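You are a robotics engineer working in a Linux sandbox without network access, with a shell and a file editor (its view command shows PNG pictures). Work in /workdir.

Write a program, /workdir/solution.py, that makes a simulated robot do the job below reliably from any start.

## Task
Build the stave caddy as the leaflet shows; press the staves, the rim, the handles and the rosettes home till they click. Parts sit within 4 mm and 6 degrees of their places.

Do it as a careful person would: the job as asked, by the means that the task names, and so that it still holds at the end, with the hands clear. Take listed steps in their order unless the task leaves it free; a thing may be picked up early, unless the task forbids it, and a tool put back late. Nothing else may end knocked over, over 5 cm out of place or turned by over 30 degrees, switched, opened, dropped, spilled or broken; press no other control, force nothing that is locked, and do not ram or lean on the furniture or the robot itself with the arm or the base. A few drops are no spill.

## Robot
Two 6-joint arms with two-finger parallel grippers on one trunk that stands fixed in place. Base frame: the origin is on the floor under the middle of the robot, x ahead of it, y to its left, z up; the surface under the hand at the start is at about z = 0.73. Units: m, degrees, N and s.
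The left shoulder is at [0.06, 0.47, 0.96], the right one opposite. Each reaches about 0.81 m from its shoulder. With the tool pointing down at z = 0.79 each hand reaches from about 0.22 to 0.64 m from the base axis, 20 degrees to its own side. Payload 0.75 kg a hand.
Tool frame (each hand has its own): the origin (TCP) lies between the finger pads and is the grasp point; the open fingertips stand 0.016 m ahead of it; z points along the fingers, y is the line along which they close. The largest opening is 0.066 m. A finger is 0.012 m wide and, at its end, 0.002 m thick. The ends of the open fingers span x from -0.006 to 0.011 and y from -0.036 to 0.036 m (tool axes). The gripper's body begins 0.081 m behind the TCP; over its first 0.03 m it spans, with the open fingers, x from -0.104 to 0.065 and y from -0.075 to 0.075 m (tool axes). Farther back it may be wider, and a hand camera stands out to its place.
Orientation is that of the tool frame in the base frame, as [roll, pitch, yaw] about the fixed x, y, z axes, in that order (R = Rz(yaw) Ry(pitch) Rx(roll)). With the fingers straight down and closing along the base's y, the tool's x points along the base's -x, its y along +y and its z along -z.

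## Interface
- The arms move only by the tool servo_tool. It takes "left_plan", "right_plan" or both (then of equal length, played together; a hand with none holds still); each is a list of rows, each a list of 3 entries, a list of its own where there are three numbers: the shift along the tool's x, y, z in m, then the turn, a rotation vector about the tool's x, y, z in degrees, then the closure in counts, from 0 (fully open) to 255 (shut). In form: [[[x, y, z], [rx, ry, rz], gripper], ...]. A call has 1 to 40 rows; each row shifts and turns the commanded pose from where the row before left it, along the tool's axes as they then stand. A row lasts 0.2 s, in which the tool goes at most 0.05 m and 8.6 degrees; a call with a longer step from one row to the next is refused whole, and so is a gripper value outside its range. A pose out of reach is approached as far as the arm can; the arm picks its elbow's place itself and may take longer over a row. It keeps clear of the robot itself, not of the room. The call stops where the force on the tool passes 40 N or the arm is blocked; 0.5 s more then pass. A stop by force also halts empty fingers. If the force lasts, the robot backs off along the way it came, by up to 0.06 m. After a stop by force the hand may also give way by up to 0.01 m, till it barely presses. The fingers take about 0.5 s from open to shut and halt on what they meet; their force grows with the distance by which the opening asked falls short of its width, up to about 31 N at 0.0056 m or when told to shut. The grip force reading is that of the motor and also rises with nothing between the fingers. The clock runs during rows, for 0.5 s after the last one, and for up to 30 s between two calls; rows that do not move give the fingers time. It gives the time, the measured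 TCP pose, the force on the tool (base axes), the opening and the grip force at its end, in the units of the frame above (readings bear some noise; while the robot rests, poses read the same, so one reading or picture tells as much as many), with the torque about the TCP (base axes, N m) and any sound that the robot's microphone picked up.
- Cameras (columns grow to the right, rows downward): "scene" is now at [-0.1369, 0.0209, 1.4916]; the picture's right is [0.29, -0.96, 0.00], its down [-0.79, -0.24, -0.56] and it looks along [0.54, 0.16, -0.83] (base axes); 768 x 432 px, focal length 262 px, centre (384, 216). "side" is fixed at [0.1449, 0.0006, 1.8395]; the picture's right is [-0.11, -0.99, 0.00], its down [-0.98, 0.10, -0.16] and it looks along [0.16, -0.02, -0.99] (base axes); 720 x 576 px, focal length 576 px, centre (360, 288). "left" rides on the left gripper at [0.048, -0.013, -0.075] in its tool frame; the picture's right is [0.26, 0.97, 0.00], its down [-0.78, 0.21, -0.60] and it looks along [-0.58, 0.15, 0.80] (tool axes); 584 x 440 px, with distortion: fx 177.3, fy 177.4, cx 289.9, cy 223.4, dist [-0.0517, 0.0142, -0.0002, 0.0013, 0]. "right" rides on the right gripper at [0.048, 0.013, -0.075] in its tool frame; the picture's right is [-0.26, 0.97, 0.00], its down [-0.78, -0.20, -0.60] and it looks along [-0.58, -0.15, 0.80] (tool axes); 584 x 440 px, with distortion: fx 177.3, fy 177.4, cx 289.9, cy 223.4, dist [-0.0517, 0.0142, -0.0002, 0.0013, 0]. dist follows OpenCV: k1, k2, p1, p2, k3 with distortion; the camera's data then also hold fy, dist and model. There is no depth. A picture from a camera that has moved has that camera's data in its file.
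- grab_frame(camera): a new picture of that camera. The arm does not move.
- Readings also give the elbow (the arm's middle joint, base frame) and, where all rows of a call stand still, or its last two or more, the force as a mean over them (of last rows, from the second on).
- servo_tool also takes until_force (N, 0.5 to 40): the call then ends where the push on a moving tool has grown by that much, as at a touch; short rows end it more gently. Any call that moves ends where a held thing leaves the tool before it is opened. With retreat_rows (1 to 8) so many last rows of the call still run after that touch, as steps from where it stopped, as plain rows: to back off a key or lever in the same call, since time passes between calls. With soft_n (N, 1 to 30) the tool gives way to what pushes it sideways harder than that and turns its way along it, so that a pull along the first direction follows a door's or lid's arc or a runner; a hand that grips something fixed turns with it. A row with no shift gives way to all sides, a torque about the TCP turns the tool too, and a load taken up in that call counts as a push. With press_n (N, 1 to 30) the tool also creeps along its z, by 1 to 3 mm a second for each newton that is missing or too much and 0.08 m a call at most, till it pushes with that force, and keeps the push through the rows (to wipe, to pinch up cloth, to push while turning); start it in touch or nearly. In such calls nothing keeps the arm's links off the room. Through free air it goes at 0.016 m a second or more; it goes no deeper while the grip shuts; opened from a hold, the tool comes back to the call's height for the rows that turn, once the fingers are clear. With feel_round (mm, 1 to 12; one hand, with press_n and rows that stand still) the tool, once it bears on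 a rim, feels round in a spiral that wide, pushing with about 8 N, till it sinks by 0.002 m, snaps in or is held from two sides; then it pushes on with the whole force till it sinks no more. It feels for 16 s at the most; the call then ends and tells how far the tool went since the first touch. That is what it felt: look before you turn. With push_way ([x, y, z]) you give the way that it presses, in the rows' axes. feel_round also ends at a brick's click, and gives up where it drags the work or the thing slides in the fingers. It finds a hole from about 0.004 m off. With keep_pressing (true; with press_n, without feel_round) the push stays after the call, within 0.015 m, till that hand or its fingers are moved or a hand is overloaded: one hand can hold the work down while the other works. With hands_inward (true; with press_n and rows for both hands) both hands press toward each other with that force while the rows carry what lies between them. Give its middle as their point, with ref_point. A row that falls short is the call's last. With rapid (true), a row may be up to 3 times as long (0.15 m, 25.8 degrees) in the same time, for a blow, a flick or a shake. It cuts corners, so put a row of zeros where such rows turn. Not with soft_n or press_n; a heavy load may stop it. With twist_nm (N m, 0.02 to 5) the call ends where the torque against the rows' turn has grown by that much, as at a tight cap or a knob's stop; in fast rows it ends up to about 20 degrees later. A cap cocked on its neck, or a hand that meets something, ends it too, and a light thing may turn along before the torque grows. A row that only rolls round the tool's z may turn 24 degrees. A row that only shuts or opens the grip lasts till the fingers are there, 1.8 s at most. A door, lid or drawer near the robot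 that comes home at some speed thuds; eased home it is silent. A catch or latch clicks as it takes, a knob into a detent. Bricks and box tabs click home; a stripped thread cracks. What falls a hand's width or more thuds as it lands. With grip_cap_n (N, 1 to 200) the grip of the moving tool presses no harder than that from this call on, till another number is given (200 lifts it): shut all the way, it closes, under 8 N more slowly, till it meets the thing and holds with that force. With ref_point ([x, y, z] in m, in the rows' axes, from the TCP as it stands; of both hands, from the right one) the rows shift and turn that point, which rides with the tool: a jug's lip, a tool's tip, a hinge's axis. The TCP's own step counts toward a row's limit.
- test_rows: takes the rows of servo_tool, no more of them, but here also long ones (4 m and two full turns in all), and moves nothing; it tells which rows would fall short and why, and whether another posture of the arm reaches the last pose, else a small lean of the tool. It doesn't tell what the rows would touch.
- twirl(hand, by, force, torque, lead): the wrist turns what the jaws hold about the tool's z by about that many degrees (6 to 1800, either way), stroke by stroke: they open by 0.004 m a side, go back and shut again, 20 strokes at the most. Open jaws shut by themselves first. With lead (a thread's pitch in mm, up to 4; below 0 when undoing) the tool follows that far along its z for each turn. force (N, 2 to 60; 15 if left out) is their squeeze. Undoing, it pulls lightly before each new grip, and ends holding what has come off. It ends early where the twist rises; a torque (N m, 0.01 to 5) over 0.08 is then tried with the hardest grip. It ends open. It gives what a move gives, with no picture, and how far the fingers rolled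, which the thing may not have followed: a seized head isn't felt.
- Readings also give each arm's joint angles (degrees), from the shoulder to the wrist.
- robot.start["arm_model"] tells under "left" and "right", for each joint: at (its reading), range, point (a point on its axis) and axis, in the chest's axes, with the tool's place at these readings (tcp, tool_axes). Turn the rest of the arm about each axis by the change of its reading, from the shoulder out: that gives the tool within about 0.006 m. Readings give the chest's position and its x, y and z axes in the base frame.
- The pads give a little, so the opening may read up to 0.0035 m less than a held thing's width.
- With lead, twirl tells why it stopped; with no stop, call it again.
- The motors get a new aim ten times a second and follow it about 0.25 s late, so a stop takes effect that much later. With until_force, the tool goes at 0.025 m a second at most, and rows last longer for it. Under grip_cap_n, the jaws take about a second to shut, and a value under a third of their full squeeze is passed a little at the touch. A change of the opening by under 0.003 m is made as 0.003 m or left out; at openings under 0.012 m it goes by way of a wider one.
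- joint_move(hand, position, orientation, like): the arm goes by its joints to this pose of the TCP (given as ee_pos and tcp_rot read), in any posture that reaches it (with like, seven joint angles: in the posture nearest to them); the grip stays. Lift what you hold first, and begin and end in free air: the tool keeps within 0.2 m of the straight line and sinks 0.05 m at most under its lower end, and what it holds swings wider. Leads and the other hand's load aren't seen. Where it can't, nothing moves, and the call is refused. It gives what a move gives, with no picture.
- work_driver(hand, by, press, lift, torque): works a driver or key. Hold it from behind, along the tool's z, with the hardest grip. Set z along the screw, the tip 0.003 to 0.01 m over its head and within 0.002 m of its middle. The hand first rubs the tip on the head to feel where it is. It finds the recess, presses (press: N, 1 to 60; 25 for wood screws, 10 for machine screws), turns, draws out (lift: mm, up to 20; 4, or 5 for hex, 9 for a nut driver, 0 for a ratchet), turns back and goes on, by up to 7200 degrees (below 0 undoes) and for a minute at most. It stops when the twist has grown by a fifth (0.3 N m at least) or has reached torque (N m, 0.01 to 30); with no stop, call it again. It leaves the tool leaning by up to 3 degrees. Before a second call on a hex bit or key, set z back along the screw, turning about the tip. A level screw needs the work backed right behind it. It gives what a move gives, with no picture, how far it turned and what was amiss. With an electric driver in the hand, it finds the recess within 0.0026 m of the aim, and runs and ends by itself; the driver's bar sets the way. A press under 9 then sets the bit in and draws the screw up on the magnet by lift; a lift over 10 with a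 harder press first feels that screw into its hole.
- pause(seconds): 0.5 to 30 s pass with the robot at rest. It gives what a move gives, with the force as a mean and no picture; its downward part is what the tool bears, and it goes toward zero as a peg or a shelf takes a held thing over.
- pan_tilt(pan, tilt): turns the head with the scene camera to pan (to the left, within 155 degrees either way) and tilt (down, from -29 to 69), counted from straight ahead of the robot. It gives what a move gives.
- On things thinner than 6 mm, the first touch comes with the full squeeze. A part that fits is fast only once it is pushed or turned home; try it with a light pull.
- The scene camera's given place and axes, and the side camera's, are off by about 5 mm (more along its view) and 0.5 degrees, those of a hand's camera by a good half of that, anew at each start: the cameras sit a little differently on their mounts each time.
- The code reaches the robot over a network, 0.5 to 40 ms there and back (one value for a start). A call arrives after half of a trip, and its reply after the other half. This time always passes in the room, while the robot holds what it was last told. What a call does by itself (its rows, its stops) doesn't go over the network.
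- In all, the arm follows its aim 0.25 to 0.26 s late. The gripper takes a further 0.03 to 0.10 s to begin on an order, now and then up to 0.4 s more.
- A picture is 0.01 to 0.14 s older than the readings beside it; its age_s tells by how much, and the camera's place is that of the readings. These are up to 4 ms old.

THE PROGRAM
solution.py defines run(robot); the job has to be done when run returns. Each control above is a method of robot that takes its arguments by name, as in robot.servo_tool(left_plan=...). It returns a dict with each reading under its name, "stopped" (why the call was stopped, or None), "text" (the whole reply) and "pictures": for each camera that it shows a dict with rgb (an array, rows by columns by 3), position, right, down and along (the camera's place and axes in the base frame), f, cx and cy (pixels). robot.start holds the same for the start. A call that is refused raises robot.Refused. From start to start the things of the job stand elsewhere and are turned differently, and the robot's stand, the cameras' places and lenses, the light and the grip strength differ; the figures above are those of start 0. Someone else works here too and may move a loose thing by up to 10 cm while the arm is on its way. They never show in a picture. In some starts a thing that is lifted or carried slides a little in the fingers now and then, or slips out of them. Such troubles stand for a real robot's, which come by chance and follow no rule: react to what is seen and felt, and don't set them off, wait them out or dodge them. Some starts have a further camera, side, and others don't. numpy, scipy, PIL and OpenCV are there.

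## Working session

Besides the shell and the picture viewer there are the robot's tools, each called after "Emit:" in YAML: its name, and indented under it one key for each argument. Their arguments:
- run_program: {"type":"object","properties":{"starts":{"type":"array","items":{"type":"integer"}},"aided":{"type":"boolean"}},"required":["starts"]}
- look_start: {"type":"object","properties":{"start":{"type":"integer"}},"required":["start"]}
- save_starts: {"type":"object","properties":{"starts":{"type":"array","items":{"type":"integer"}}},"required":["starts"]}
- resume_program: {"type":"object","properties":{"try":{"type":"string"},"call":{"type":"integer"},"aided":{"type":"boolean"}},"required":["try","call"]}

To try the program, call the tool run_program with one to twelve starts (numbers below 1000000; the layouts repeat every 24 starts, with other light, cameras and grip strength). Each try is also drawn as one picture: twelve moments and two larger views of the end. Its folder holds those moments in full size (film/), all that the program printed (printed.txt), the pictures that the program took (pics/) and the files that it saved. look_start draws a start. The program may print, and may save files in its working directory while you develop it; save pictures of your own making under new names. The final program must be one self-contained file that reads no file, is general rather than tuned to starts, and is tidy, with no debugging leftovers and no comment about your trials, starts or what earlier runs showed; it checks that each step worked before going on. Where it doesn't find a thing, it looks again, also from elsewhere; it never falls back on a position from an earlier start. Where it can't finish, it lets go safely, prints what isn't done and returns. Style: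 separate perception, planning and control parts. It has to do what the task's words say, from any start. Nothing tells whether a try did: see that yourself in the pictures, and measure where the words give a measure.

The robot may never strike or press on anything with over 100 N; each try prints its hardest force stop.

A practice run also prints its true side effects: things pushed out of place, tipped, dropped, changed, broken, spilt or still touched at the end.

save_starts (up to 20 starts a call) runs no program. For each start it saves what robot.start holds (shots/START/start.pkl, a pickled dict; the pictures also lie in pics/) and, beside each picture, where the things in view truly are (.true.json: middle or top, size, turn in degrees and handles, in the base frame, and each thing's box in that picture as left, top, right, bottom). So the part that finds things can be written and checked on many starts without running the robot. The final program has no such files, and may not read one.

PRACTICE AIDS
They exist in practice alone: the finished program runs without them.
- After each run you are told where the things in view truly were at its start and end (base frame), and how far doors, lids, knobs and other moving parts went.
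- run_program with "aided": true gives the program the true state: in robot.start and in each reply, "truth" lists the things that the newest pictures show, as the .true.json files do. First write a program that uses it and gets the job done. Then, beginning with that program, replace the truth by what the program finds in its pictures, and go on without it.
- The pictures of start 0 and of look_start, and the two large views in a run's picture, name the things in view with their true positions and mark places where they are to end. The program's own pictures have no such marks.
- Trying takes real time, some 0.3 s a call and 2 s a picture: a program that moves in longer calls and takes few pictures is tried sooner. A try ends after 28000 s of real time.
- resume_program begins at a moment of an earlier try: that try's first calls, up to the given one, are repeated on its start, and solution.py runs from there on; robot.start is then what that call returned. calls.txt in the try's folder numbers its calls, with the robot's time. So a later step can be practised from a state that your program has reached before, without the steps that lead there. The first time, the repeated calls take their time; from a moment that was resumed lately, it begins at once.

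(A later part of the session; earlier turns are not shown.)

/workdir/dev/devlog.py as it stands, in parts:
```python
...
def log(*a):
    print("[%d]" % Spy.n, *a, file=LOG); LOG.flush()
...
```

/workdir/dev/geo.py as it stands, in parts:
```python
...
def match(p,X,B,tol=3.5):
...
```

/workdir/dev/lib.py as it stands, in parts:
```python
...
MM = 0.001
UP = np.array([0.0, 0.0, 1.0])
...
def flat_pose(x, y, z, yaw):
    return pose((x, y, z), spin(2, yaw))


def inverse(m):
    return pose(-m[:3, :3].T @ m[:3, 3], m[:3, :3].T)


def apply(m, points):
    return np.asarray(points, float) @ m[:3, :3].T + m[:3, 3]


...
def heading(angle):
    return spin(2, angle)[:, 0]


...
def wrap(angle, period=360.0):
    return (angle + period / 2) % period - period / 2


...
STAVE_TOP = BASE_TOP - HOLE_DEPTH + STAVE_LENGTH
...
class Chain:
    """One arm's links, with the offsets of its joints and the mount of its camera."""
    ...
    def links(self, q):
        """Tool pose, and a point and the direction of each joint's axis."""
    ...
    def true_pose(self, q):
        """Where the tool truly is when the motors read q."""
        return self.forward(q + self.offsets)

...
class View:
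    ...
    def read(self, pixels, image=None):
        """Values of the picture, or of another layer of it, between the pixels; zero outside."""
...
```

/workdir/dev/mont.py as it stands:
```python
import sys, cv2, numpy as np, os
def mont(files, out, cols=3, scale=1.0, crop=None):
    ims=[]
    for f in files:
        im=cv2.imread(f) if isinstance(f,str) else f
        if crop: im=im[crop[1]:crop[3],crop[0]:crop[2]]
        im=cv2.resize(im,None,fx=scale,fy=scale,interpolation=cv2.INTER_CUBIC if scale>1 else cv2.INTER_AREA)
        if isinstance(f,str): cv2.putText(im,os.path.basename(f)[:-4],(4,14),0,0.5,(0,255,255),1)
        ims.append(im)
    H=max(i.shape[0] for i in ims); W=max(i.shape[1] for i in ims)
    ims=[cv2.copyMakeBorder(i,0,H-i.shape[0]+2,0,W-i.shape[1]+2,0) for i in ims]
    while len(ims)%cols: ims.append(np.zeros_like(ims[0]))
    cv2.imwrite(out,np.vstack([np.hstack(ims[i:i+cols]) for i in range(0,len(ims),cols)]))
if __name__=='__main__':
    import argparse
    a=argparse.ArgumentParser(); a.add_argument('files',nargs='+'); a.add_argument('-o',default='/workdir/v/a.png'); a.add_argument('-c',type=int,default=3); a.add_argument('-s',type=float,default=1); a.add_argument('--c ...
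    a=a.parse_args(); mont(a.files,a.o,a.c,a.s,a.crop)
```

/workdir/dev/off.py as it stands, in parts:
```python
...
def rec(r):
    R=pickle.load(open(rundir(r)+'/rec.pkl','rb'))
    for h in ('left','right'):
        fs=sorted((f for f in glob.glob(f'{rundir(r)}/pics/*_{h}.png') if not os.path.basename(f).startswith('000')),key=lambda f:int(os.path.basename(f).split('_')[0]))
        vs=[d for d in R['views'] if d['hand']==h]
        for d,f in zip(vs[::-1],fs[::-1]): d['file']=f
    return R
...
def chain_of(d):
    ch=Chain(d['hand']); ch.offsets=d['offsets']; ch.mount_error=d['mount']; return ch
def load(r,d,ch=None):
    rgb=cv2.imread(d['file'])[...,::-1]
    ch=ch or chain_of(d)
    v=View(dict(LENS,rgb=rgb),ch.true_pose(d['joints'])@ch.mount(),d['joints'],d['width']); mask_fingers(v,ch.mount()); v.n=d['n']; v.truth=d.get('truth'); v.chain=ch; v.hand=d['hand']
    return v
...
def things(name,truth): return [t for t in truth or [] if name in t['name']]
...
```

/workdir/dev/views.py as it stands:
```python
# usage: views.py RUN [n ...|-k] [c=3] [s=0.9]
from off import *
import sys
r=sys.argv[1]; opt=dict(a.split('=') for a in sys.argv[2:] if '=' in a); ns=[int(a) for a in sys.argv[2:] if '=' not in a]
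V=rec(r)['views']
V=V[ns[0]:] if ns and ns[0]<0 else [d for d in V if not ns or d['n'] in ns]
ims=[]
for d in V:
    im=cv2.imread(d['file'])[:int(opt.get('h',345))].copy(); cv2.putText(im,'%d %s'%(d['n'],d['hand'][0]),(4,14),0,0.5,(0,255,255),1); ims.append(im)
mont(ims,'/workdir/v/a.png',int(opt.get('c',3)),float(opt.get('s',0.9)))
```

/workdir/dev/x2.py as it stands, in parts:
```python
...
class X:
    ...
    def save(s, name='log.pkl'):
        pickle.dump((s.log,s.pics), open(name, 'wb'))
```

View /workdir/v/a.png

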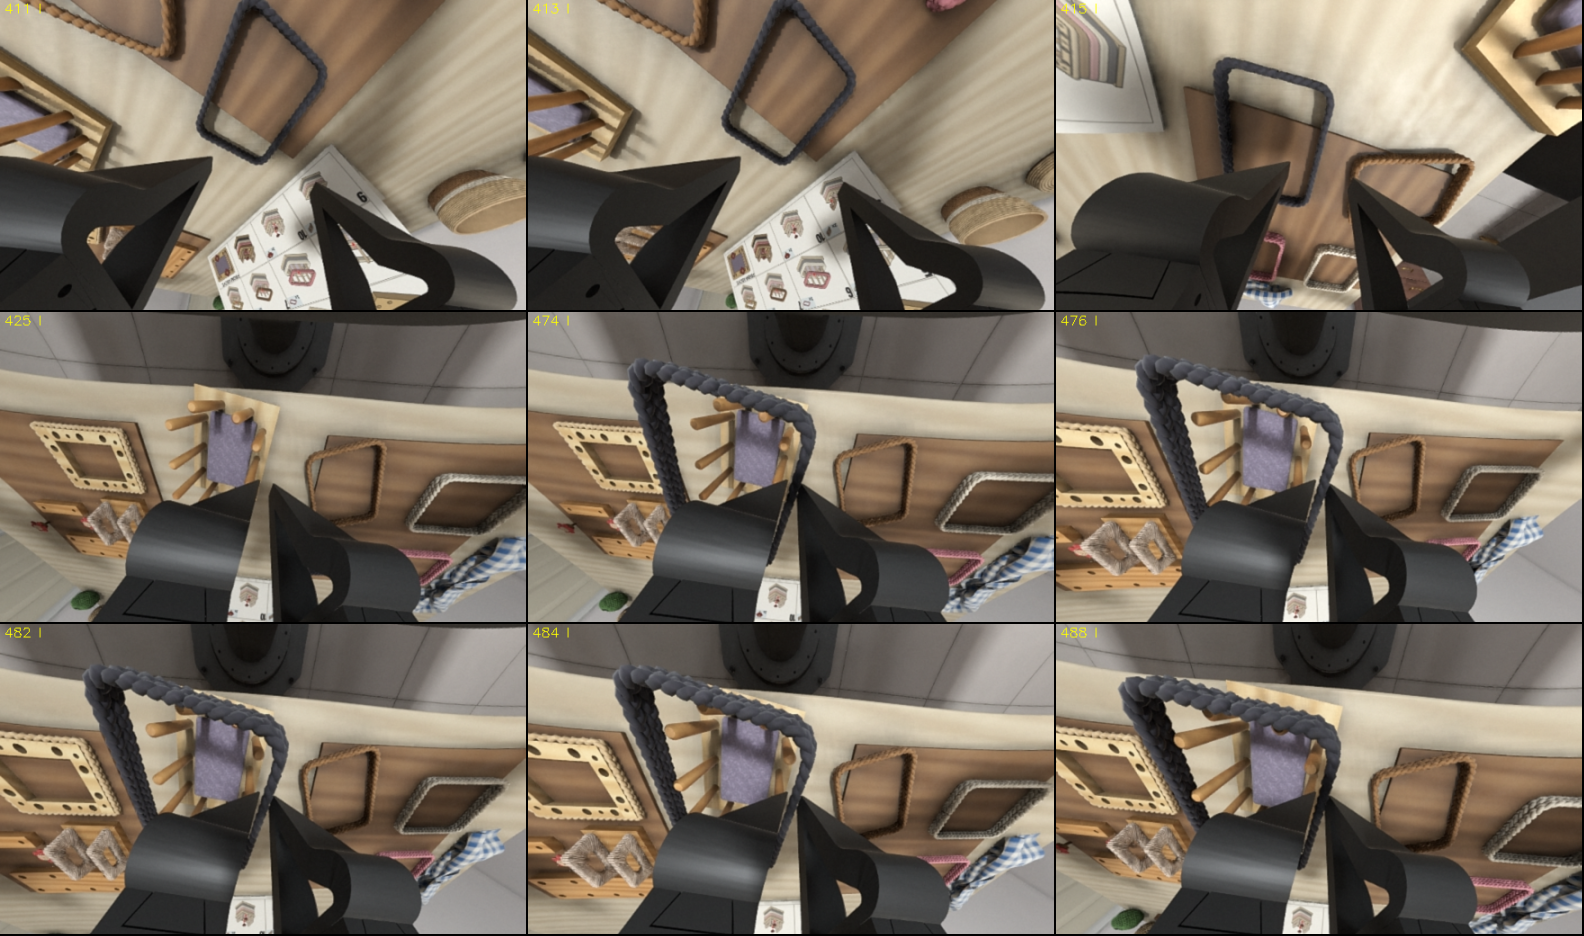

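```bash
cd /workdir/dev; cat hb.py; cat e23.py | head -40; python - <<'E'
from off import *
V=rec('046_start46')['views']
for d in V:
    if d['n'] in (474,476,482,484,486,488): print(d['n'],[(t['name'][:6],t['centre'],t['yaw'],t.get('tilt')) for t in d['truth'] if ('band' in t['name'] and t['centre'][2]>0.78) or 'base' in t['name']])
print(V[-1]['truth'][0])
E
```

```text
# data set of held bands
from off import *
import re
def data():
    if os.path.exists('hb.pkl'): return pickle.load(open('hb.pkl','rb'))
    D=[]
    for f in sorted(glob.glob('/workdir/runs/04[03-9]_*')+glob.glob('/workdir/runs/035_*')):
        log=open(f+'/log.txt').read()
        for m in re.finditer(r'band grip \[[^\n]*\[([^\n]*?)\]\n(?:(?!band grip).)*?(?:closed ([\d.]+)|reached) \[(.*?)\](?:(?!band grip).)*?\[(\d+)\] (?:held band|load) ',log,re.S):
            try:
                g=np.array(m.group(1).split(),float); miss=np.array(m.group(3).split(),float); n=int(m.group(4)); v=getview(f,n)
                lean=float(m.group(0).split('\n')[0].split('] ')[1].split()[2])
            except Exception as e: print(f,e); continue
            if not things('base',v.truth): continue
            yaw=0 if g[0]<0 else 180; cands=[grip_at(np.array([18*np.sign(g[0]),48,4.5])*MM,hand_down(yaw,l),lowest_corner(l)*[.5,0,1]) for l in (lean,-lean)]
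            grip=min(cands,key=lambda c:np.linalg.norm(c[:3,3]/MM-g))@pose(miss*MM*[1,0,1])
            sq=min(v.width/0.007,1); droop=np.degrees(np.arctan(max(v.width-0.007,0)/0.013))
            load=inverse(about_wall(droop)@grip); T=v.chain.true_pose(v.joints)
            b=things('base',v.truth)[0]
            on=[t for t in things('band',v.truth) if np.linalg.norm(np.subtract(t['centre'],b['centre'])[:2])<0.06]
            if not on: continue
            t=max(on,key=lambda t:t['centre'][2]); layers=len(on)-1
            if t['centre'][2]<0.84: continue
            P=turned_like(flat_pose(*(T@load)[:2,3],BASE_TOP,b['yaw']),T@load)
            for _ in range(2): P,bk,e=fit_caddy(v.behind([apply(T@pose((0,0,0))@np.diag([1,sq,1,1])@load,x) for x in BAND_BODY]),P,np.ones(10,bool),layers)
            bare=max(0.3,(HOLE_DEPTH+layers*BAND_HEIGHT+2*MM)/STAVE_LENGTH); Q=shifted(P,0.084*UP)
            def outline(c,eye):
                X=nudged(Q,c); return [a.reshape(-1,3) for a in stave_outline(eye,apply(X,STAVE_HOLES-STAVE_LENGTH*UP),apply(X,STAVE_HOLES),bare)]
            c6,m6=fit_outline([v],outline,(10,10,5,1,1,10)); Q=nudged(Q,c6)
            if support(m6)<0.55: continue
            B=turned_like(flat_pose(*b['centre'][:2],STAVE_TOP,b['yaw']),Q)
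            centre=apply(inverse(T)@Q@inverse(B),t['centre'])
            v.cache={}; v.truth=None; v.rgb=v.rgb.astype(np.uint8); v.free=v.free.astype(np.uint8)
            D.append(dict(name=f[14:]+' %d'%n,v=v,T=T,load=load,sq=sq,centre=centre,colour=BANDS[layers],tilt=t['tilt']))
    pickle.dump(D,open('hb.pkl','wb')); return D
D=data()
for d in D: d['v'].rgb=d['v'].rgb.astype(np.float32); d['v'].free=d['v'].free.astype(np.float32)
if __name__=='__main__':
    for d in D: print(d['name'],d['colour'],'%.2f'%d['sq'],(d['centre']-apply(d['load'],0.009*UP))/MM,d['tilt'])
    ims=[]
    for d in D[::len(D)//8][:9]:
        ims.append(cv2.morphologyEx(bgr(d['v']),cv2.MORPH_CLOSE,cv2.getStructuringElement(cv2.MORPH_ELLIPSE,(9,9)))[:300,40:520])
    mont(ims,'/workdir/v/a.png',3,1)
ERR = [(0, 0, 0), (3, 3, 0), (-3, -3, 0), (3, -3, 2)]
_ck = checkpoint
def checkpoint(job, tag):
    if tag != "low": return _ck(job, tag)
    arm = job.left; arm.look()
    on = [t for t in things("band") if np.linalg.norm(t["centre"][:2] - job.places["base"][:2, 3]) < 0.05]
    b = things("base")
    if on and b:
        t = max(on, key=lambda t: t["centre"][2]); b = b[0]
        B = turned_like(flat_pose(*b["centre"][:2], STAVE_TOP + 0.009, b["yaw"]), arm.tool @ arm.load)
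        log("   true", apply(inverse(B), t["centre"]) / MM * (np.sign(inverse(arm.load)[:3, 3]) * [1, 1, 0] + UP), "yaw", wrap(t["yaw"] - b["yaw"], 180), "tilt", t["tilt"], "base", b["centre"][:2], "w", arm.width)
_cc = Job.confirm_caddy
def confirm_caddy(self, arm, view):
    _cc(self, arm, view); e = ERR[self.layers]; log("ERR", e)
    near = np.sign(inverse(arm.load)[:3, 3]); B = turned_like(self.places["base"], arm.tool @ arm.load)
    self.places["base"] = B @ flat_pose(e[0] * near[0] * MM, e[1] * near[1] * MM, 0, e[2])
Job.confirm_caddy = confirm_caddy
_sits = Job.band_sits
def band_sits(self, arm):
    r = _sits(self, arm)
    on = [t for t in things("band") if np.linalg.norm(t["centre"][:2] - self.places["base"][:2, 3]) < 0.04]
    good = len(on) == self.layers + 1 and all(t["tilt"] < 4 for t in on) and max(t["centre"][2] for t in on) < self.layer_height(1)
    log("TRUTH", r, good, [(t["centre"], t["yaw"], t["tilt"]) for t in on[-1:]] if not good else "")
    if not good and len(on) > self.layers: checkpoint(self, "hung"); raise SystemError
    return r
Job.band_sits = band_sits
@guarded
def run(robot):
    job = restore(robot, CK)
    job.slip_on_bands()
474 [('drille', [0.299, -0.029, 0.739], -10.0, 0), ('plaite', [0.296, -0.025, 0.874], 168.0, 8)]
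476 [('drille', [0.299, -0.029, 0.739], -10.0, 0), ('plaite', [0.303, -0.027, 0.856], 170.0, 15)]
482 [('drille', [0.299, -0.029, 0.739], -10.0, 0), ('plaite', [0.301, -0.032, 0.853], 170.0, 18)]
484 [('drille', [0.299, -0.029, 0.739], -10.0, 0), ('plaite', [0.302, -0.033, 0.839], 170.0, 18)]
486 [('drille', [0.3, -0.026, 0.739], -7.0, 0), ('plaite', [0.301, -0.026, 0.837], 173.0, 17)]
488 [('drille', [0.3, -0.026, 0.739], -7.0, 0), ('plaite', [0.303, -0.027, 0.829], 171.0, 10)]
{'name': 'drilled caddy base', 'centre': [0.3, -0.026, 0.739], 'size': [0.136, 0.104, 0.018], 'yaw': -7.0, 'tilt': 0, 'foot_top_z': [0.73, 0.748]}
```

```bash
cd /workdir/dev; cat > h10.py <<'E'
from off import *
import re,sys
for f in sorted(glob.glob('/workdir/runs/%s_*'%sys.argv[1])):
    L=open(f+'/log.txt').read().split('\n'); V={d['n']:d for d in rec(f)['views']}
    W={c[0]:c[3].get('left_width') for c in rec(f)['calls']}
    out=''
    for l in L:
        m=re.match(r'\[(\d+)\] (.*)',l)
        if not m: continue
        n,t=int(m.group(1)),m.group(2)
        def tr(n):
            d=V.get(n)
            if not d: return 'none'
            b=things('base',d['truth']); on=[x for x in things('band',d['truth']) if x['centre'][2]>0.815]
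            if not b or not on: return ' (not held)'
            b=b[0]; x=max(on,key=lambda x:x['centre'][2]); T=chain_of(d).true_pose(d['joints'])
            B=flat_pose(*b['centre'][:2],STAVE_TOP+0.009,b['yaw']); near=np.sign(apply(inverse(B),T[:3,3]))*[1,1,0]+UP
            p=apply(inverse(B),x['centre'])/MM*near
            return ' (%3.0f %3.0f %3.0f y%2d t%2d)'%(*p,wrap(x['yaw']-b['yaw'],180),x['tilt'])
        if t.startswith('band grip'):
            if out: print(out)
            out='%s %d lean %s'%(f[-2:],n,t.split('] ')[1].split()[2][:-2]); first=True; on=True
        elif not out: continue
        elif t.startswith('band again'): out+=' dz%s'%''
        elif t.startswith('reached') and on: out+=' z%4.1f'%float(t.split('[')[1][:-1].split()[2])
        elif t.startswith('band play'): out+=' w%.1f'%(W[n]*1000)
        elif t.startswith('held band'): out+=' c%.2f'%float(t.split('] ')[1])+(tr(n) if first else ''); first=False
        elif t.startswith('stage'): out+=tr(n+1)
        elif t.startswith('TRUTH'): out+=' '+t.split()[2]; on=False
    if out: print(out)
E
python h10.py 046 | sed 's/ dz//'
```

```text
25 425 lean 0 z-0.3 w8.0 c0.81 (  2   2  36 y-1 t 3) c0.80 ( -3  -4   1 y 0 t12) ( -0  -1   4 y 0 t11) ( -1  -1  -7 y 0 t 3) True
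25 472 lean 24 z-2.2 w8.0 c0.34 (not held) c0.38 False
25 506 lean 16 z-2.4 w7.6 c0.64 ( -0   0  23 y-1 t 2) c0.64 (  5  -5   3 y 0 t 9) ( -1  -2   2 y 0 t 9) ( -3   1 -12 y 0 t 8) False
26 384 lean 0 z 0.1 w8.0 c0.80 ( -0  -1  37 y 0 t 1) c0.80 ( -4  -4   1 y 0 t10) (  1  -0   1 y 0 t10) (  1  -0 -13 y 0 t 2) True
26 429 lean 0 z-0.6 w8.0 c0.59 (  2   2  30 y 0 t 4) c0.57 ( -4  -3  -7 y 1 t13) ( -0   0  -7 y 0 t12) (  1  -1 -21 y 0 t 5) True
26 461 lean 0 z 1.2 w8.0 c0.74 (  3  -2  33 y 0 t 2) c0.75 ( -4  -4   4 y 0 t 9) ( -0  -1   0 y 0 t 9) (  1  -1 -12 y 0 t 1) True
26 493 lean 0 z-0.4 w8.0 c0.68 (  2   1  31 y 0 t 2) c0.67 ( -3  -4   3 y 1 t 9) ( -0   0   0 y 1 t 9) (  1  -1 -12 y 0 t 1) True
28 400 lean 0 z 1.0 w8.0 c0.78 (  3  -1  34 y 0 t 1) c0.76 ( -3  -4   0 y 1 t10) (  1  -1   0 y 0 t10) ( -0  -1 -12 y 0 t 2) True
28 431 lean 0 z-0.1 w8.0 c0.68 (  2  -1  34 y 0 t 1) c0.67 ( -3  -4   0 y 1 t10) (  1  -0   0 y 1 t10) (  1  -0 -12 y 0 t 2) True
28 461 lean 0 z 0.9 w8.0 c0.76 (  3  -1  36 y 0 t 1) c0.76 ( -4  -3   0 y 1 t10) ( -0  -1   1 y 1 t10) (  0   0 -11 y 0 t 1) True
28 491 lean 0 z-0.1 w8.0 c0.74 (  2  -1  35 y 0 t 1) c0.75 ( -6  -4   2 y 1 t10) ( -1   0   2 y 1 t10) ( -1  -1 -10 y 0 t 2) True
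30 364 lean 0 z 0.3 w7.9 c0.77 (  1  -0  35 y 1 t 2) c0.78 ( -4  -4   2 y 1 t11) ( -0  -0   0 y 1 t10) (  1  -0 -11 y 0 t 2) True
30 395 lean 0 z 0.3 w7.9 c0.55 (  2  -1  29 y 0 t 4) c0.54 ( -4  -2  -6 y 1 t13) (  0  -0  -6 y 0 t13) (  0  -0 -18 y-1 t 5) True
30 426 lean 0 z-2.7 w7.9 c0.66 (  3   0  25 y-1 t 8) c0.66 ( -2  -2 -12 y 1 t16) ( -0  -1 -11 y 0 t16) ( -1  -1 -19 y-1 t 5) True
30 455 lean 0 z 0.7 w7.9 c0.72 (  1  -1  34 y 0 t 2) c0.70 ( -4  -5   3 y 0 t10) (  0  -0   1 y 0 t10) (  0   1 -10 y 0 t 2) True
31 383 lean 0 z 0.1 w8.0 c0.76 ( -1  -1  36 y 0 t 1) c0.75 ( -4  -4   1 y 0 t10) ( -1   0   1 y 0 t10) ( -0  -0 -12 y 0 t 2) True
31 415 lean 0 z-0.0 w8.0 c0.47 (  6  -1  16 y-2 t15) c0.38 True
31 439 lean 0 z-1.1 w8.0 c0.65 (  4  -1  23 y-1 t10) c0.60 ( -3  -1 -11 y 1 t17) ( -1  -1 -10 y 1 t17) ( -2  -2 -16 y 0 t 7) True
31 467 lean 0 z-0.1 w8.0 c0.74 (  0   0  34 y 0 t 1) c0.76 ( -2  -3  -2 y 1 t11) (  0   0  -1 y 0 t10) (  0   1 -12 y 0 t 2) True
34 386 lean 0 z 0.2 w8.1 c0.80 (  1  -0  35 y 0 t 1) c0.79 ( -4  -5   1 y 0 t10) ( -0  -1   1 y 0 t 9) ( -0  -1  -9 y 0 t 1) True
34 419 lean 0 z-0.9 w8.1 c0.57 (  3  -0  32 y 0 t 3) c0.56 ( -4  -5   3 y 0 t10) ( -0  -1   2 y 0 t10) ( -0  -1  -9 y 0 t 2) True
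34 452 lean 0 z 0.4 w8.1 c0.75 (  3  -0  35 y 0 t 1) c0.75 ( -5  -6   2 y 0 t 9) ( -0  -1   1 y 0 t 9) ( -1  -1 -10 y 0 t 1) True
34 486 lean 0 z-0.5 w8.1 c0.60 (  2  -1  32 y 0 t 4) c0.57 ( -3  -4  -5 y 1 t13) ( -0   0  -5 y 1 t12) ( -0   0 -18 y-1 t 6) True
36 455 lean 0 z-1.0 w8.0 c0.77 (  2   1  37 y 1 t 2) c0.76 ( -4  -5   2 y 1 t11) ( -0  -1   2 y 0 t11) ( -0  -0 -11 y 0 t 3) True
36 488 lean 0 z 0.6 w8.0 c0.61 (  3  -1  29 y 0 t 4) c0.57 ( -4  -3  -6 y 1 t12) ( -0  -0  -6 y 1 t11) (  1  -0 -20 y 0 t 4) True
36 517 lean 0 z 1.0 w8.0 c0.76 (  2  -1  35 y 0 t 1) c0.75 ( -3  -3  -1 y 1 t10) ( -0  -1   0 y 0 t10) (  1  -0 -12 y 0 t 2) True
36 546 lean 0 z-1.0 w8.0 c0.76 (  1  -1  34 y 0 t 2) c0.78 ( -2  -4  -2 y 0 t11) ( -0  -0   1 y 0 t10) ( -1   0 -11 y 0 t 2) True
38 394 lean 0 z-0.0 w7.9 c0.80 (  3   0  36 y-1 t 1) c0.79 ( -4  -3   2 y 0 t10) (  0   1   2 y-1 t10) (  1   1 -11 y-1 t 2) True
38 439 lean 0 z 0.2 w7.9 c0.67 (  1   1  33 y-1 t 2) c0.63 ( -5  -3   2 y 0 t10) (  0   1   1 y 0 t10) ( -1   1 -11 y-1 t 3) True
38 472 lean 0 z-0.3 w7.9 c0.76 ( -0   0  37 y-1 t 2) c0.77 ( -3  -4   2 y 0 t11) ( -0   0   2 y-1 t10) (  0   1  -9 y-1 t 2) True
38 504 lean 0 z-0.1 w7.9 c0.73 (  0   1  35 y-1 t 2) c0.73 ( -2  -4   0 y-1 t11) (  1   1   2 y 0 t10) (  1   1 -10 y-1 t 2) True
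46 389 lean 0 z-3.2 w8.0 c0.36 (not held) False
46 413 lean 0 z-2.7 w8.0 c0.34 (not held) False
46 440 lean 0 z-1.3 w8.0 c0.35 (not held) False
46 464 lean 0 z-0.0 w8.0 c0.50 (  4   3  33 y-2 t 8) c0.55 ( -4  -3  -2 y 0 t18) ( -1   0  -4 y 0 t17) ( -3  -1 -12 y-2 t10) False
```

```bash
cd /workdir/dev; python views.py 046_start25 474 485 491 508 519 521 527 529 531 c=3 s=0.9; python - <<'E'
from off import *
r='046_start25'
for c in rec(r)['calls']:
    if 474<c[0]<490 or 508<c[0]<533:
        if c[1]!='grab_frame': print(c[0],c[3].get('left_ee_pos'),c[3].get('left_tcp_rot'),c[3].get('left_wrist_force'),c[3].get('left_joint angles'),c[3].get('heard') or '')
for d in rec(r)['views']:
    if d['n'] in (519,521,527,529,531,533): print(d['n'],[(t['centre'],t['yaw'],t.get('tilt')) for t in d['truth'] if ('band' in t['name'] and t['centre'][2]>0.78) or 'base' in t['name']])
print(d['offsets'])
E
```

```text
475 [0.2318, 0.4651, 0.7748] [179.3, -25.5, 169.8] [0.1, 0.1, 1.5] [5.0, 16.1, 0.0, 141.1, -3.9, 48.3, -2.2] 
476 [0.2319, 0.4652, 0.7745] [179.3, -25.4, 169.7] [-0.1, -1.0, 0.8] [5.0, 16.2, 0.0, 141.1, -4.0, 48.0, -2.2] 
477 [0.2313, 0.4664, 0.7746] [179.3, -25.5, 169.7] [0.2, -1.1, 0.7] [4.8, 16.2, 0.0, 141.1, -4.2, 48.2, -2.2] 
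478 [0.2299, 0.4667, 0.7737] [179.4, -25.4, 169.5] [0.5, -0.1, 0.0] [4.8, 16.2, 0.0, 141.5, -4.2, 47.7, -2.5] 
479 [0.2338, 0.4659, 0.759] [179.4, -25.0, 169.6] [-1.4, 0.6, 1.0] [4.7, 19.6, 0.0, 140.8, -4.2, 44.6, -2.2] 
480 [0.2342, 0.466, 0.7582] [179.4, -25.2, 169.6] [-1.3, -0.2, 0.7] [4.7, 19.9, 0.0, 140.6, -4.2, 44.6, -2.1] 
481 [0.2341, 0.4668, 0.7575] [-169.9, -24.7, 165.1] [-1.3, -1.4, 1.2] [-2.1, 20.9, 0.0, 139.6, 3.8, 46.0, -18.1] 
482 [0.233, 0.4686, 0.7878] [-170.4, -24.9, 166.0] [1.0, -0.2, -2.1] [-2.3, 14.2, 0.0, 140.0, 3.1, 52.4, -16.7] 
483 [0.2581, 0.4677, 0.7875] [-170.4, -25.1, 165.4] [-1.7, 0.8, 1.2] [-1.8, 17.0, 0.0, 134.5, 2.9, 55.3, -16.5] 
484 [0.3184, 0.058, 0.8777] [-179.2, -23.0, 164.3] [1.1, -0.6, 0.5] [52.2, 44.7, 0.0, 58.8, 14.1, 94.8, 35.5] 
486 [0.277, 0.4688, 0.7989] [178.4, -25.5, 171.2] [-0.2, 0.3, 1.0] [3.7, 16.0, 0.0, 131.4, -4.5, 58.0, -2.3] 
487 [0.2303, 0.4669, 0.7703] [179.5, -26.0, 169.1] [2.3, -0.5, 4.6] [4.8, 17.4, 0.0, 141.0, -4.2, 47.6, -2.7] 
488 [0.2298, 0.4669, 0.7729] [179.5, -26.0, 169.3] [-0.5, 0.0, -0.6] [4.7, 16.6, 0.0, 141.2, -4.2, 48.1, -2.6] 
489 [0.2299, 0.4706, 0.9431] [177.0, -25.9, 172.4] [0.0, 0.4, -2.0] [4.8, -12.7, 0.0, 131.2, -4.2, 87.3, -2.4] 
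509 [0.2307, 0.4618, 0.7777] [178.7, -17.1, 170.9] [-0.3, 0.1, 1.0] [5.5, 10.2, 0.0, 146.8, -3.7, 40.1, -0.7] 
510 [0.2307, 0.4605, 0.7763] [179.0, -17.0, 170.8] [-1.3, 0.1, 1.3] [5.6, 10.6, 0.0, 146.8, -3.2, 39.7, -1.0] 
511 [0.2309, 0.4605, 0.7763] [179.0, -17.0, 170.8] [-1.8, 0.9, 0.2] [5.6, 10.6, 0.0, 146.8, -3.2, 39.7, -1.0] 
512 [0.231, 0.4605, 0.7763] [179.0, -17.0, 170.8] [-1.1, 1.0, 0.3] [5.6, 10.6, 0.0, 146.8, -3.2, 39.7, -1.0] 
513 [0.2321, 0.4598, 0.7601] [179.3, -16.8, 170.4] [-0.8, -0.1, 2.0] [5.6, 14.6, 0.0, 146.7, -3.2, 35.5, -1.3] 
514 [0.2316, 0.4599, 0.7599] [179.4, -17.1, 170.0] [-1.2, 0.4, 0.9] [5.6, 14.8, 0.0, 146.5, -3.2, 35.8, -1.7] 
515 [0.2296, 0.4617, 0.7616] [-172.6, -17.2, 167.9] [-0.6, -0.8, 0.7] [-1.1, 15.0, 0.0, 146.1, 5.5, 37.5, -17.0] 
516 [0.2307, 0.4646, 0.7927] [-172.8, -17.2, 168.7] [0.0, -0.4, -3.7] [-1.8, 7.5, 0.0, 145.8, 4.4, 45.3, -15.7] 
517 [0.2492, 0.4629, 0.7902] [-172.9, -17.4, 168.5] [-1.8, 0.2, -0.3] [-1.2, 10.3, 0.0, 141.9, 4.4, 46.5, -15.2] 
518 [0.3158, 0.0577, 0.8702] [178.5, -15.2, 164.8] [-0.1, -1.3, 1.6] [54.7, 40.7, 0.0, 66.0, 8.5, 86.2, 37.8] 
520 [0.3218, 0.0524, 0.864] [170.3, -21.5, 168.8] [-3.2, 5.1, -0.6] [54.9, 51.7, 0.0, 48.3, 7.6, 102.3, 42.0] 
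522 [0.3224, 0.0481, 0.871] [171.6, -18.9, 167.9] [4.0, -5.6, -1.0] [55.5, 49.7, 0.0, 50.0, 6.7, 99.9, 41.9] 
523 [0.3216, 0.0489, 0.87] [171.6, -18.9, 167.9] [4.1, -5.6, -1.2] [55.5, 49.4, 0.0, 50.8, 6.7, 99.3, 41.9] 
524 [0.3181, 0.0527, 0.858] [170.1, -20.5, 167.9] [-3.2, 4.6, -0.2] [55.6, 50.9, 0.0, 50.9, 6.6, 100.0, 41.6] 
525 [0.3247, 0.0473, 0.8728] [172.1, -18.6, 168.1] [3.6, -3.9, -1.5] [55.3, 49.7, 0.0, 49.6, 6.8, 99.7, 42.0] 
526 [0.3196, 0.0518, 0.8596] [170.6, -20.0, 167.9] [-1.9, 2.6, -0.1] [55.5, 50.5, 0.0, 51.1, 6.6, 99.5, 41.5] 
528 [0.3215, 0.0487, 0.8575] [171.7, -18.8, 167.4] [2.6, -3.6, -1.4] [55.6, 50.0, 0.0, 52.0, 6.5, 97.5, 41.3] 
530 [0.3173, 0.053, 0.8561] [171.7, -18.9, 167.5] [4.2, -5.7, -1.6] [55.7, 48.7, 0.0, 54.9, 6.5, 96.0, 41.3] 
532 [0.3187, 0.0577, 0.8364] [178.7, -15.0, 164.8] [2.9, -4.1, -1.7] [54.5, 43.2, 0.0, 68.0, 8.6, 81.4, 36.8] 
519 [([0.316, 0.003, 0.739], -11.0, 0), ([0.316, 0.003, 0.864], 168.0, 2)]
521 [([0.316, 0.003, 0.739], -11.0, 0), ([0.32, 0.001, 0.85], 169.0, 12)]
527 [([0.316, 0.003, 0.739], -11.0, 0), ([0.318, 0.001, 0.845], 169.0, 11)]
529 [([0.316, 0.003, 0.739], -11.0, 0), ([0.32, -0.003, 0.844], 169.0, 9)]
531 [([0.316, 0.003, 0.739], -11.0, 0), ([0.317, 0.001, 0.843], 169.0, 9)]
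533 [([0.316, 0.003, 0.739], -11.0, 0), ([0.319, 0.003, 0.829], 169.0, 8)]
[-1.82 -0.48 -0.34  4.14 -0.7   2.28]
```

View /workdir/v/a.png

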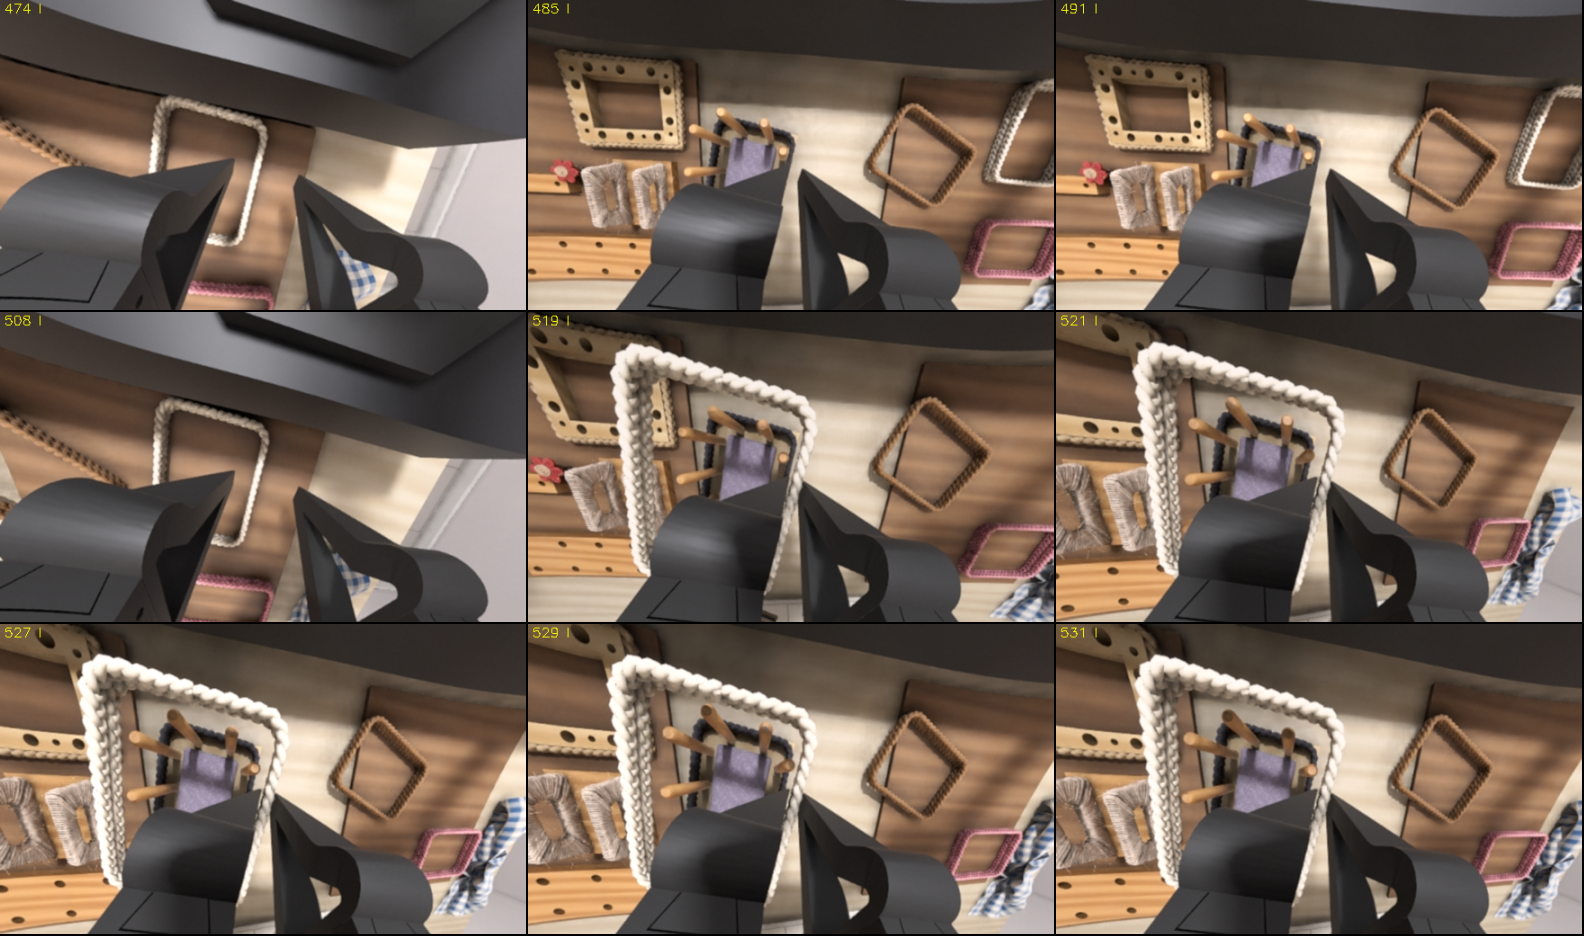

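```bash
cd /workdir/dev; python - <<'E'
from off import *
r='046_start25'
for x in rec(r)['notes']:
    _,n,h,aims,aim,j,goal,trail,trails,_,F,w=x
    if h=='left' and (516<n<533 or 432<n<444):
        print(n,'q',j,'err',j-goal,'lag',aim-j, 'tr1',trails[:,1],'tr2',trails[:,2])
E
```

```text
433 q [58.67 29.17 82.67 -0.75 66.77 41.76] err [ 0.09 -0.01  0.12  0.01  0.08 -0.11] lag [ 0.1  -0.4  -0.33  0.14 -0.03 -0.15] tr1 [-4.   -0.86] tr2 [-0.82 -0.21]
435 q [59.28 37.38 70.25 -2.68 79.14 44.76] err [-0.09 -0.31  0.89 -0.06 -0.79 -0.02] lag [ 0.28 -0.13 -1.71  0.02  0.74  0.34] tr1 [-4.   -0.85] tr2 [-0.82 -0.25]
437 q [59.36 37.97 69.89 -2.54 78.9  44.73] err [ 0.08  0.19 -0.27 -0.17  0.16  0.29] lag [ 0.2  -0.52 -0.86  0.31 -0.13 -0.5 ] tr1 [-4.   -0.64] tr2 [-1.13 -0.25]
439 q [59.22 38.84 71.2  -2.12 77.07 44.22] err [-0.06  0.17  0.01  0.24  0.22 -0.16] lag [-0.21 -0.57 -0.27 -0.04 -0.25 -0.15] tr1 [-4.   -0.77] tr2 [-1.04 -0.25]
441 q [59.23 37.55 73.2  -2.11 75.79 44.3 ] err [-0.07  0.1  -0.39  0.24  0.14 -0.07] lag [-0.2  -2.14  0.14 -0.03 -0.17 -0.25] tr1 [-4.   -0.77] tr2 [-1.04 -0.25]
443 q [58.58 33.59 84.13 -0.26 61.14 42.4 ] err [ 0.09  0.07 -0.43 -0.13  0.4   0.42] lag [-0.36 -1.99  0.18  0.34 -0.43 -0.74] tr1 [-4.   -0.77] tr2 [-1.04 -0.25]
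517 q [ -1.2   10.24 141.98   4.39  46.35 -15.16] err [-0.34 -0.45  0.41  0.08  0.13 -0.28] lag [ 0.6   0.86 -1.28 -0.13 -0.07  0.1 ] tr1 [-4.    1.58] tr2 [-0.88 -0.3 ]
518 q [54.73 40.56 66.15  8.45 86.11 37.8 ] err [ 0.02  1.34  0.11 -0.08 -0.48  0.02] lag [ 0.36 -0.33 -0.42  0.19 -0.1  -0.82] tr1 [-4.    1.93] tr2 [-1.02 -0.3 ]
520 q [ 54.94  51.52  48.6    7.53 102.15  42.03] err [-0.22  1.09  0.16 -0.1  -0.06 -0.27] lag [ 0.59 -0.2  -1.18  0.02  0.07  0.19] tr1 [-4.    1.58] tr2 [-1.02 -0.34]
522 q [55.5  49.55 50.29  6.64 99.69 41.99] err [-0.07  0.02 -0.67  0.01  0.19  0.04] lag [ 0.52 -2.27  0.32 -0.05 -0.6  -0.85] tr1 [-4.    1.23] tr2 [-1.07 -0.34]
523 q [55.52 49.27 51.01  6.64 99.25 41.96] err [-0.05 -0.25  0.04  0.01 -0.25  0.01] lag [ 0.53 -2.02 -0.15 -0.06 -0.23 -0.85] tr1 [-4.01  1.23] tr2 [-1.07 -0.11]
524 q [55.63 50.67 51.19  6.58 99.85 41.62] err [ 0.07  1.14  0.23 -0.05  0.35 -0.33] lag [ 0.44 -0.45 -0.73 -0.02 -0.32 -0.53] tr1 [-4.01  1.23] tr2 [-1.07 -0.13]
525 q [55.26 49.44 50.03  6.81 99.5  42.07] err [-0.3  -0.08 -0.93  0.18  0.    0.12] lag [ 0.1  -2.17 -0.15 -0.14 -0.39 -0.11] tr1 [-4.01  0.88] tr2 [-1.07 -0.13]
526 q [55.54 50.33 51.37  6.6  99.32 41.64] err [-0.03  0.8   0.4  -0.03 -0.17 -0.31] lag [ 0.51 -0.31 -0.53 -0.01 -0.22 -0.52] tr1 [-3.96  0.88] tr2 [-0.75 -0.13]
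528 q [55.59 49.92 52.17  6.48 97.36 41.34] err [ 0.03 -0.3   0.01 -0.11 -0.28 -0.24] lag [ 0.48 -1.93 -0.28  0.09 -0.11 -0.36] tr1 [-3.96  0.53] tr2 [-0.75 -0.27]
530 q [55.66 48.47 55.25  6.58 95.8  41.32] err [ 0.12 -0.08 -0.29  0.04 -0.16  0.07] lag [ 0.39 -2.12  0.03 -0.06 -0.23 -0.79] tr1 [-3.96  0.53] tr2 [-0.75 -0.27]
532 q [54.46 43.19 68.04  8.5  81.4  36.88] err [-0.19  0.06 -0.42 -0.13  0.16  0.23] lag [-0.12 -2.15  0.15  0.24 -0.55 -0.95] tr1 [-3.96  0.53] tr2 [-0.75 -0.27]
```

```bash
cd /workdir/dev; cat > t9.py <<'E'
from off import *
rows=[]
for k,f in enumerate(sorted(glob.glob('/workdir/runs/046_*')+glob.glob('/workdir/runs/043_*'))):
    R=pickle.load(open(f+'/rec.pkl','rb'))
    prev={}
    for x in R['notes']:
        _,n,h,aims,aim,j,goal,trail,trails,_,F,w=x
        if len(aims)>=2 and np.linalg.norm(F)<9 and np.abs(aim-goal-trail).max()<1e-6:
            ch=Chain(h); T,pts,ax=ch.links(j)
            if T[2,3]>0.87 or (T[2,3]>0.775 and abs(T[1,3])>0.15 and aims[0][1]>aims[-1][1]):
                d=np.diff(aims,axis=0); run=np.zeros(6)
                for s in d: run=np.where(s*run>0,run+s,s)
                out=heading(ch.side*j[0])
                rows.append([k,h=='left',*run,*(aim-j),(pts[4]-pts[0])@out,(pts[2]-pts[0])@out,(T[:3,3]-pts[4])@out,*j])
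D=np.array(rows); np.save('t9.npy',D); print(D.shape)
for jn in (1,2,4):
  for sgn in (-1,1):
    m=D[:,2+jn]*sgn>(4 if jn!=4 else 2); y=D[m,8+jn]; reach,el,hd=D[m,14],D[m,15],D[m,16]
    print('joint',jn,'dir',sgn,m.sum())
    for lo,hi in ((0,.2),(.2,.27),(.27,.35),(.35,.42),(.42,.48),(.48,.53),(.53,.7)):
        q=(reach>=lo)&(reach<hi)
        if q.sum()>3: print('   %.2f-%.2f n%4d  %.2f sd %.2f'%(lo,hi,q.sum(),np.median(y[q]),1.48*np.median(np.abs(y[q]-np.median(y[q])))),end='')
    print()
    for name,X in (('reach',[reach]),('1,reach',[reach*0+1,reach]),('1,reach,el',[reach*0+1,reach,el]),('1,reach,el,hand',[reach*0+1,reach,el,hd]),('1',[reach*0+1])):
        X=np.array(X).T; c=least_squares(lambda c:X@c-y,np.zeros(X.shape[1]),loss='soft_l1',f_scale=0.1).x; e=y-X@c
        print('    ',name,c,'mad %.3f'%(1.48*np.median(np.abs(e))),'rms %.3f'%e.std())
E
python t9.py
```

```text
(2447, 23)
joint 1 dir -1 47
   0.00-0.20 n   7  -0.89 sd 0.16   0.20-0.27 n   9  -0.85 sd 0.56   0.27-0.35 n   9  -1.21 sd 0.40   0.35-0.42 n   7  -1.46 sd 0.10   0.42-0.48 n   8  -1.70 sd 0.11   0.48-0.53 n   4  -2.16 sd 0.12
     reach [-4.07] mad 0.213 rms 0.384
     1,reach [-0.03 -3.99] mad 0.215 rms 0.385
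     1,reach,el [ 0.22 -5.14  1.5 ] mad 0.229 rms 0.375
     1,reach,el,hand [ 0.17 -4.86  1.31 -1.45] mad 0.236 rms 0.357
     1 [-1.41] mad 0.691 rms 0.639
joint 1 dir 1 344
   0.27-0.35 n   5  0.01 sd 0.44   0.35-0.42 n  15  -0.30 sd 0.14   0.42-0.48 n 147  -0.41 sd 0.13   0.48-0.53 n 127  -0.44 sd 0.17   0.53-0.70 n  49  -0.46 sd 0.21
     reach [-0.88] mad 0.159 rms 0.214
     1,reach [ 0.08 -1.04] mad 0.160 rms 0.213
     1,reach,el [ 0.13 -1.34  0.43] mad 0.161 rms 0.213
     1,reach,el,hand [ 0.12 -1.16  0.08 -0.25] mad 0.166 rms 0.213
     1 [-0.42] mad 0.156 rms 0.220
joint 2 dir -1 82
   0.42-0.48 n  10  -0.97 sd 0.31   0.48-0.53 n  31  -1.22 sd 0.26   0.53-0.70 n  38  -1.14 sd 0.59
     reach [-2.25] mad 0.432 rms 0.573
     1,reach [-0.63 -1.  ] mad 0.406 rms 0.569
     1,reach,el [-1.25  1.36 -2.66] mad 0.408 rms 0.569
     1,reach,el,hand [-0.92  0.14 -1.34  0.35] mad 0.408 rms 0.571
     1 [-1.14] mad 0.397 rms 0.572
joint 2 dir 1 173
   0.27-0.35 n  11  0.06 sd 0.36   0.35-0.42 n  24  -0.12 sd 0.17   0.42-0.48 n  37  -0.28 sd 0.19   0.48-0.53 n  78  -0.16 sd 0.25   0.53-0.70 n  21  -0.02 sd 0.45
     reach [-0.33] mad 0.248 rms 0.404
     1,reach [ 0.05 -0.43] mad 0.241 rms 0.404
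     1,reach,el [-0.34  1.6  -2.87] mad 0.251 rms 0.402
     1,reach,el,hand [-0.37  1.94 -3.48 -0.61] mad 0.250 rms 0.402
     1 [-0.15] mad 0.261 rms 0.403
joint 4 dir -1 261
   0.20-0.27 n   4  -0.27 sd 0.28   0.27-0.35 n  32  -0.64 sd 0.59   0.35-0.42 n  40  -0.10 sd 0.30   0.42-0.48 n  61  -0.06 sd 0.20   0.48-0.53 n  93  -0.11 sd 0.24   0.53-0.70 n  31  -0.19 sd 0.35
     reach [-0.28] mad 0.259 rms 0.390
     1,reach [-0.53  0.85] mad 0.254 rms 0.371
     1,reach,el [ 0.48 -4.21  6.98] mad 0.266 rms 0.347
     1,reach,el,hand [ 0.47 -4.25  7.07  0.22] mad 0.268 rms 0.347
     1 [-0.14] mad 0.246 rms 0.383
joint 4 dir 1 536
   0.00-0.20 n   7  0.20 sd 0.14   0.20-0.27 n  14  -0.04 sd 0.31   0.27-0.35 n  25  0.05 sd 0.38   0.35-0.42 n  62  -0.04 sd 0.21   0.42-0.48 n 145  0.02 sd 0.21   0.48-0.53 n 169  0.07 sd 0.27   0.53-0.70 n 114  -0.02 sd 0.43
     reach [0.06] mad 0.272 rms 0.324
     1,reach [-0.01  0.09] mad 0.271 rms 0.324
     1,reach,el [-0.09  0.66 -0.96] mad 0.271 rms 0.323
     1,reach,el,hand [-0.09  0.85 -1.26 -1.26] mad 0.258 rms 0.324
     1 [0.03] mad 0.271 rms 0.324
```

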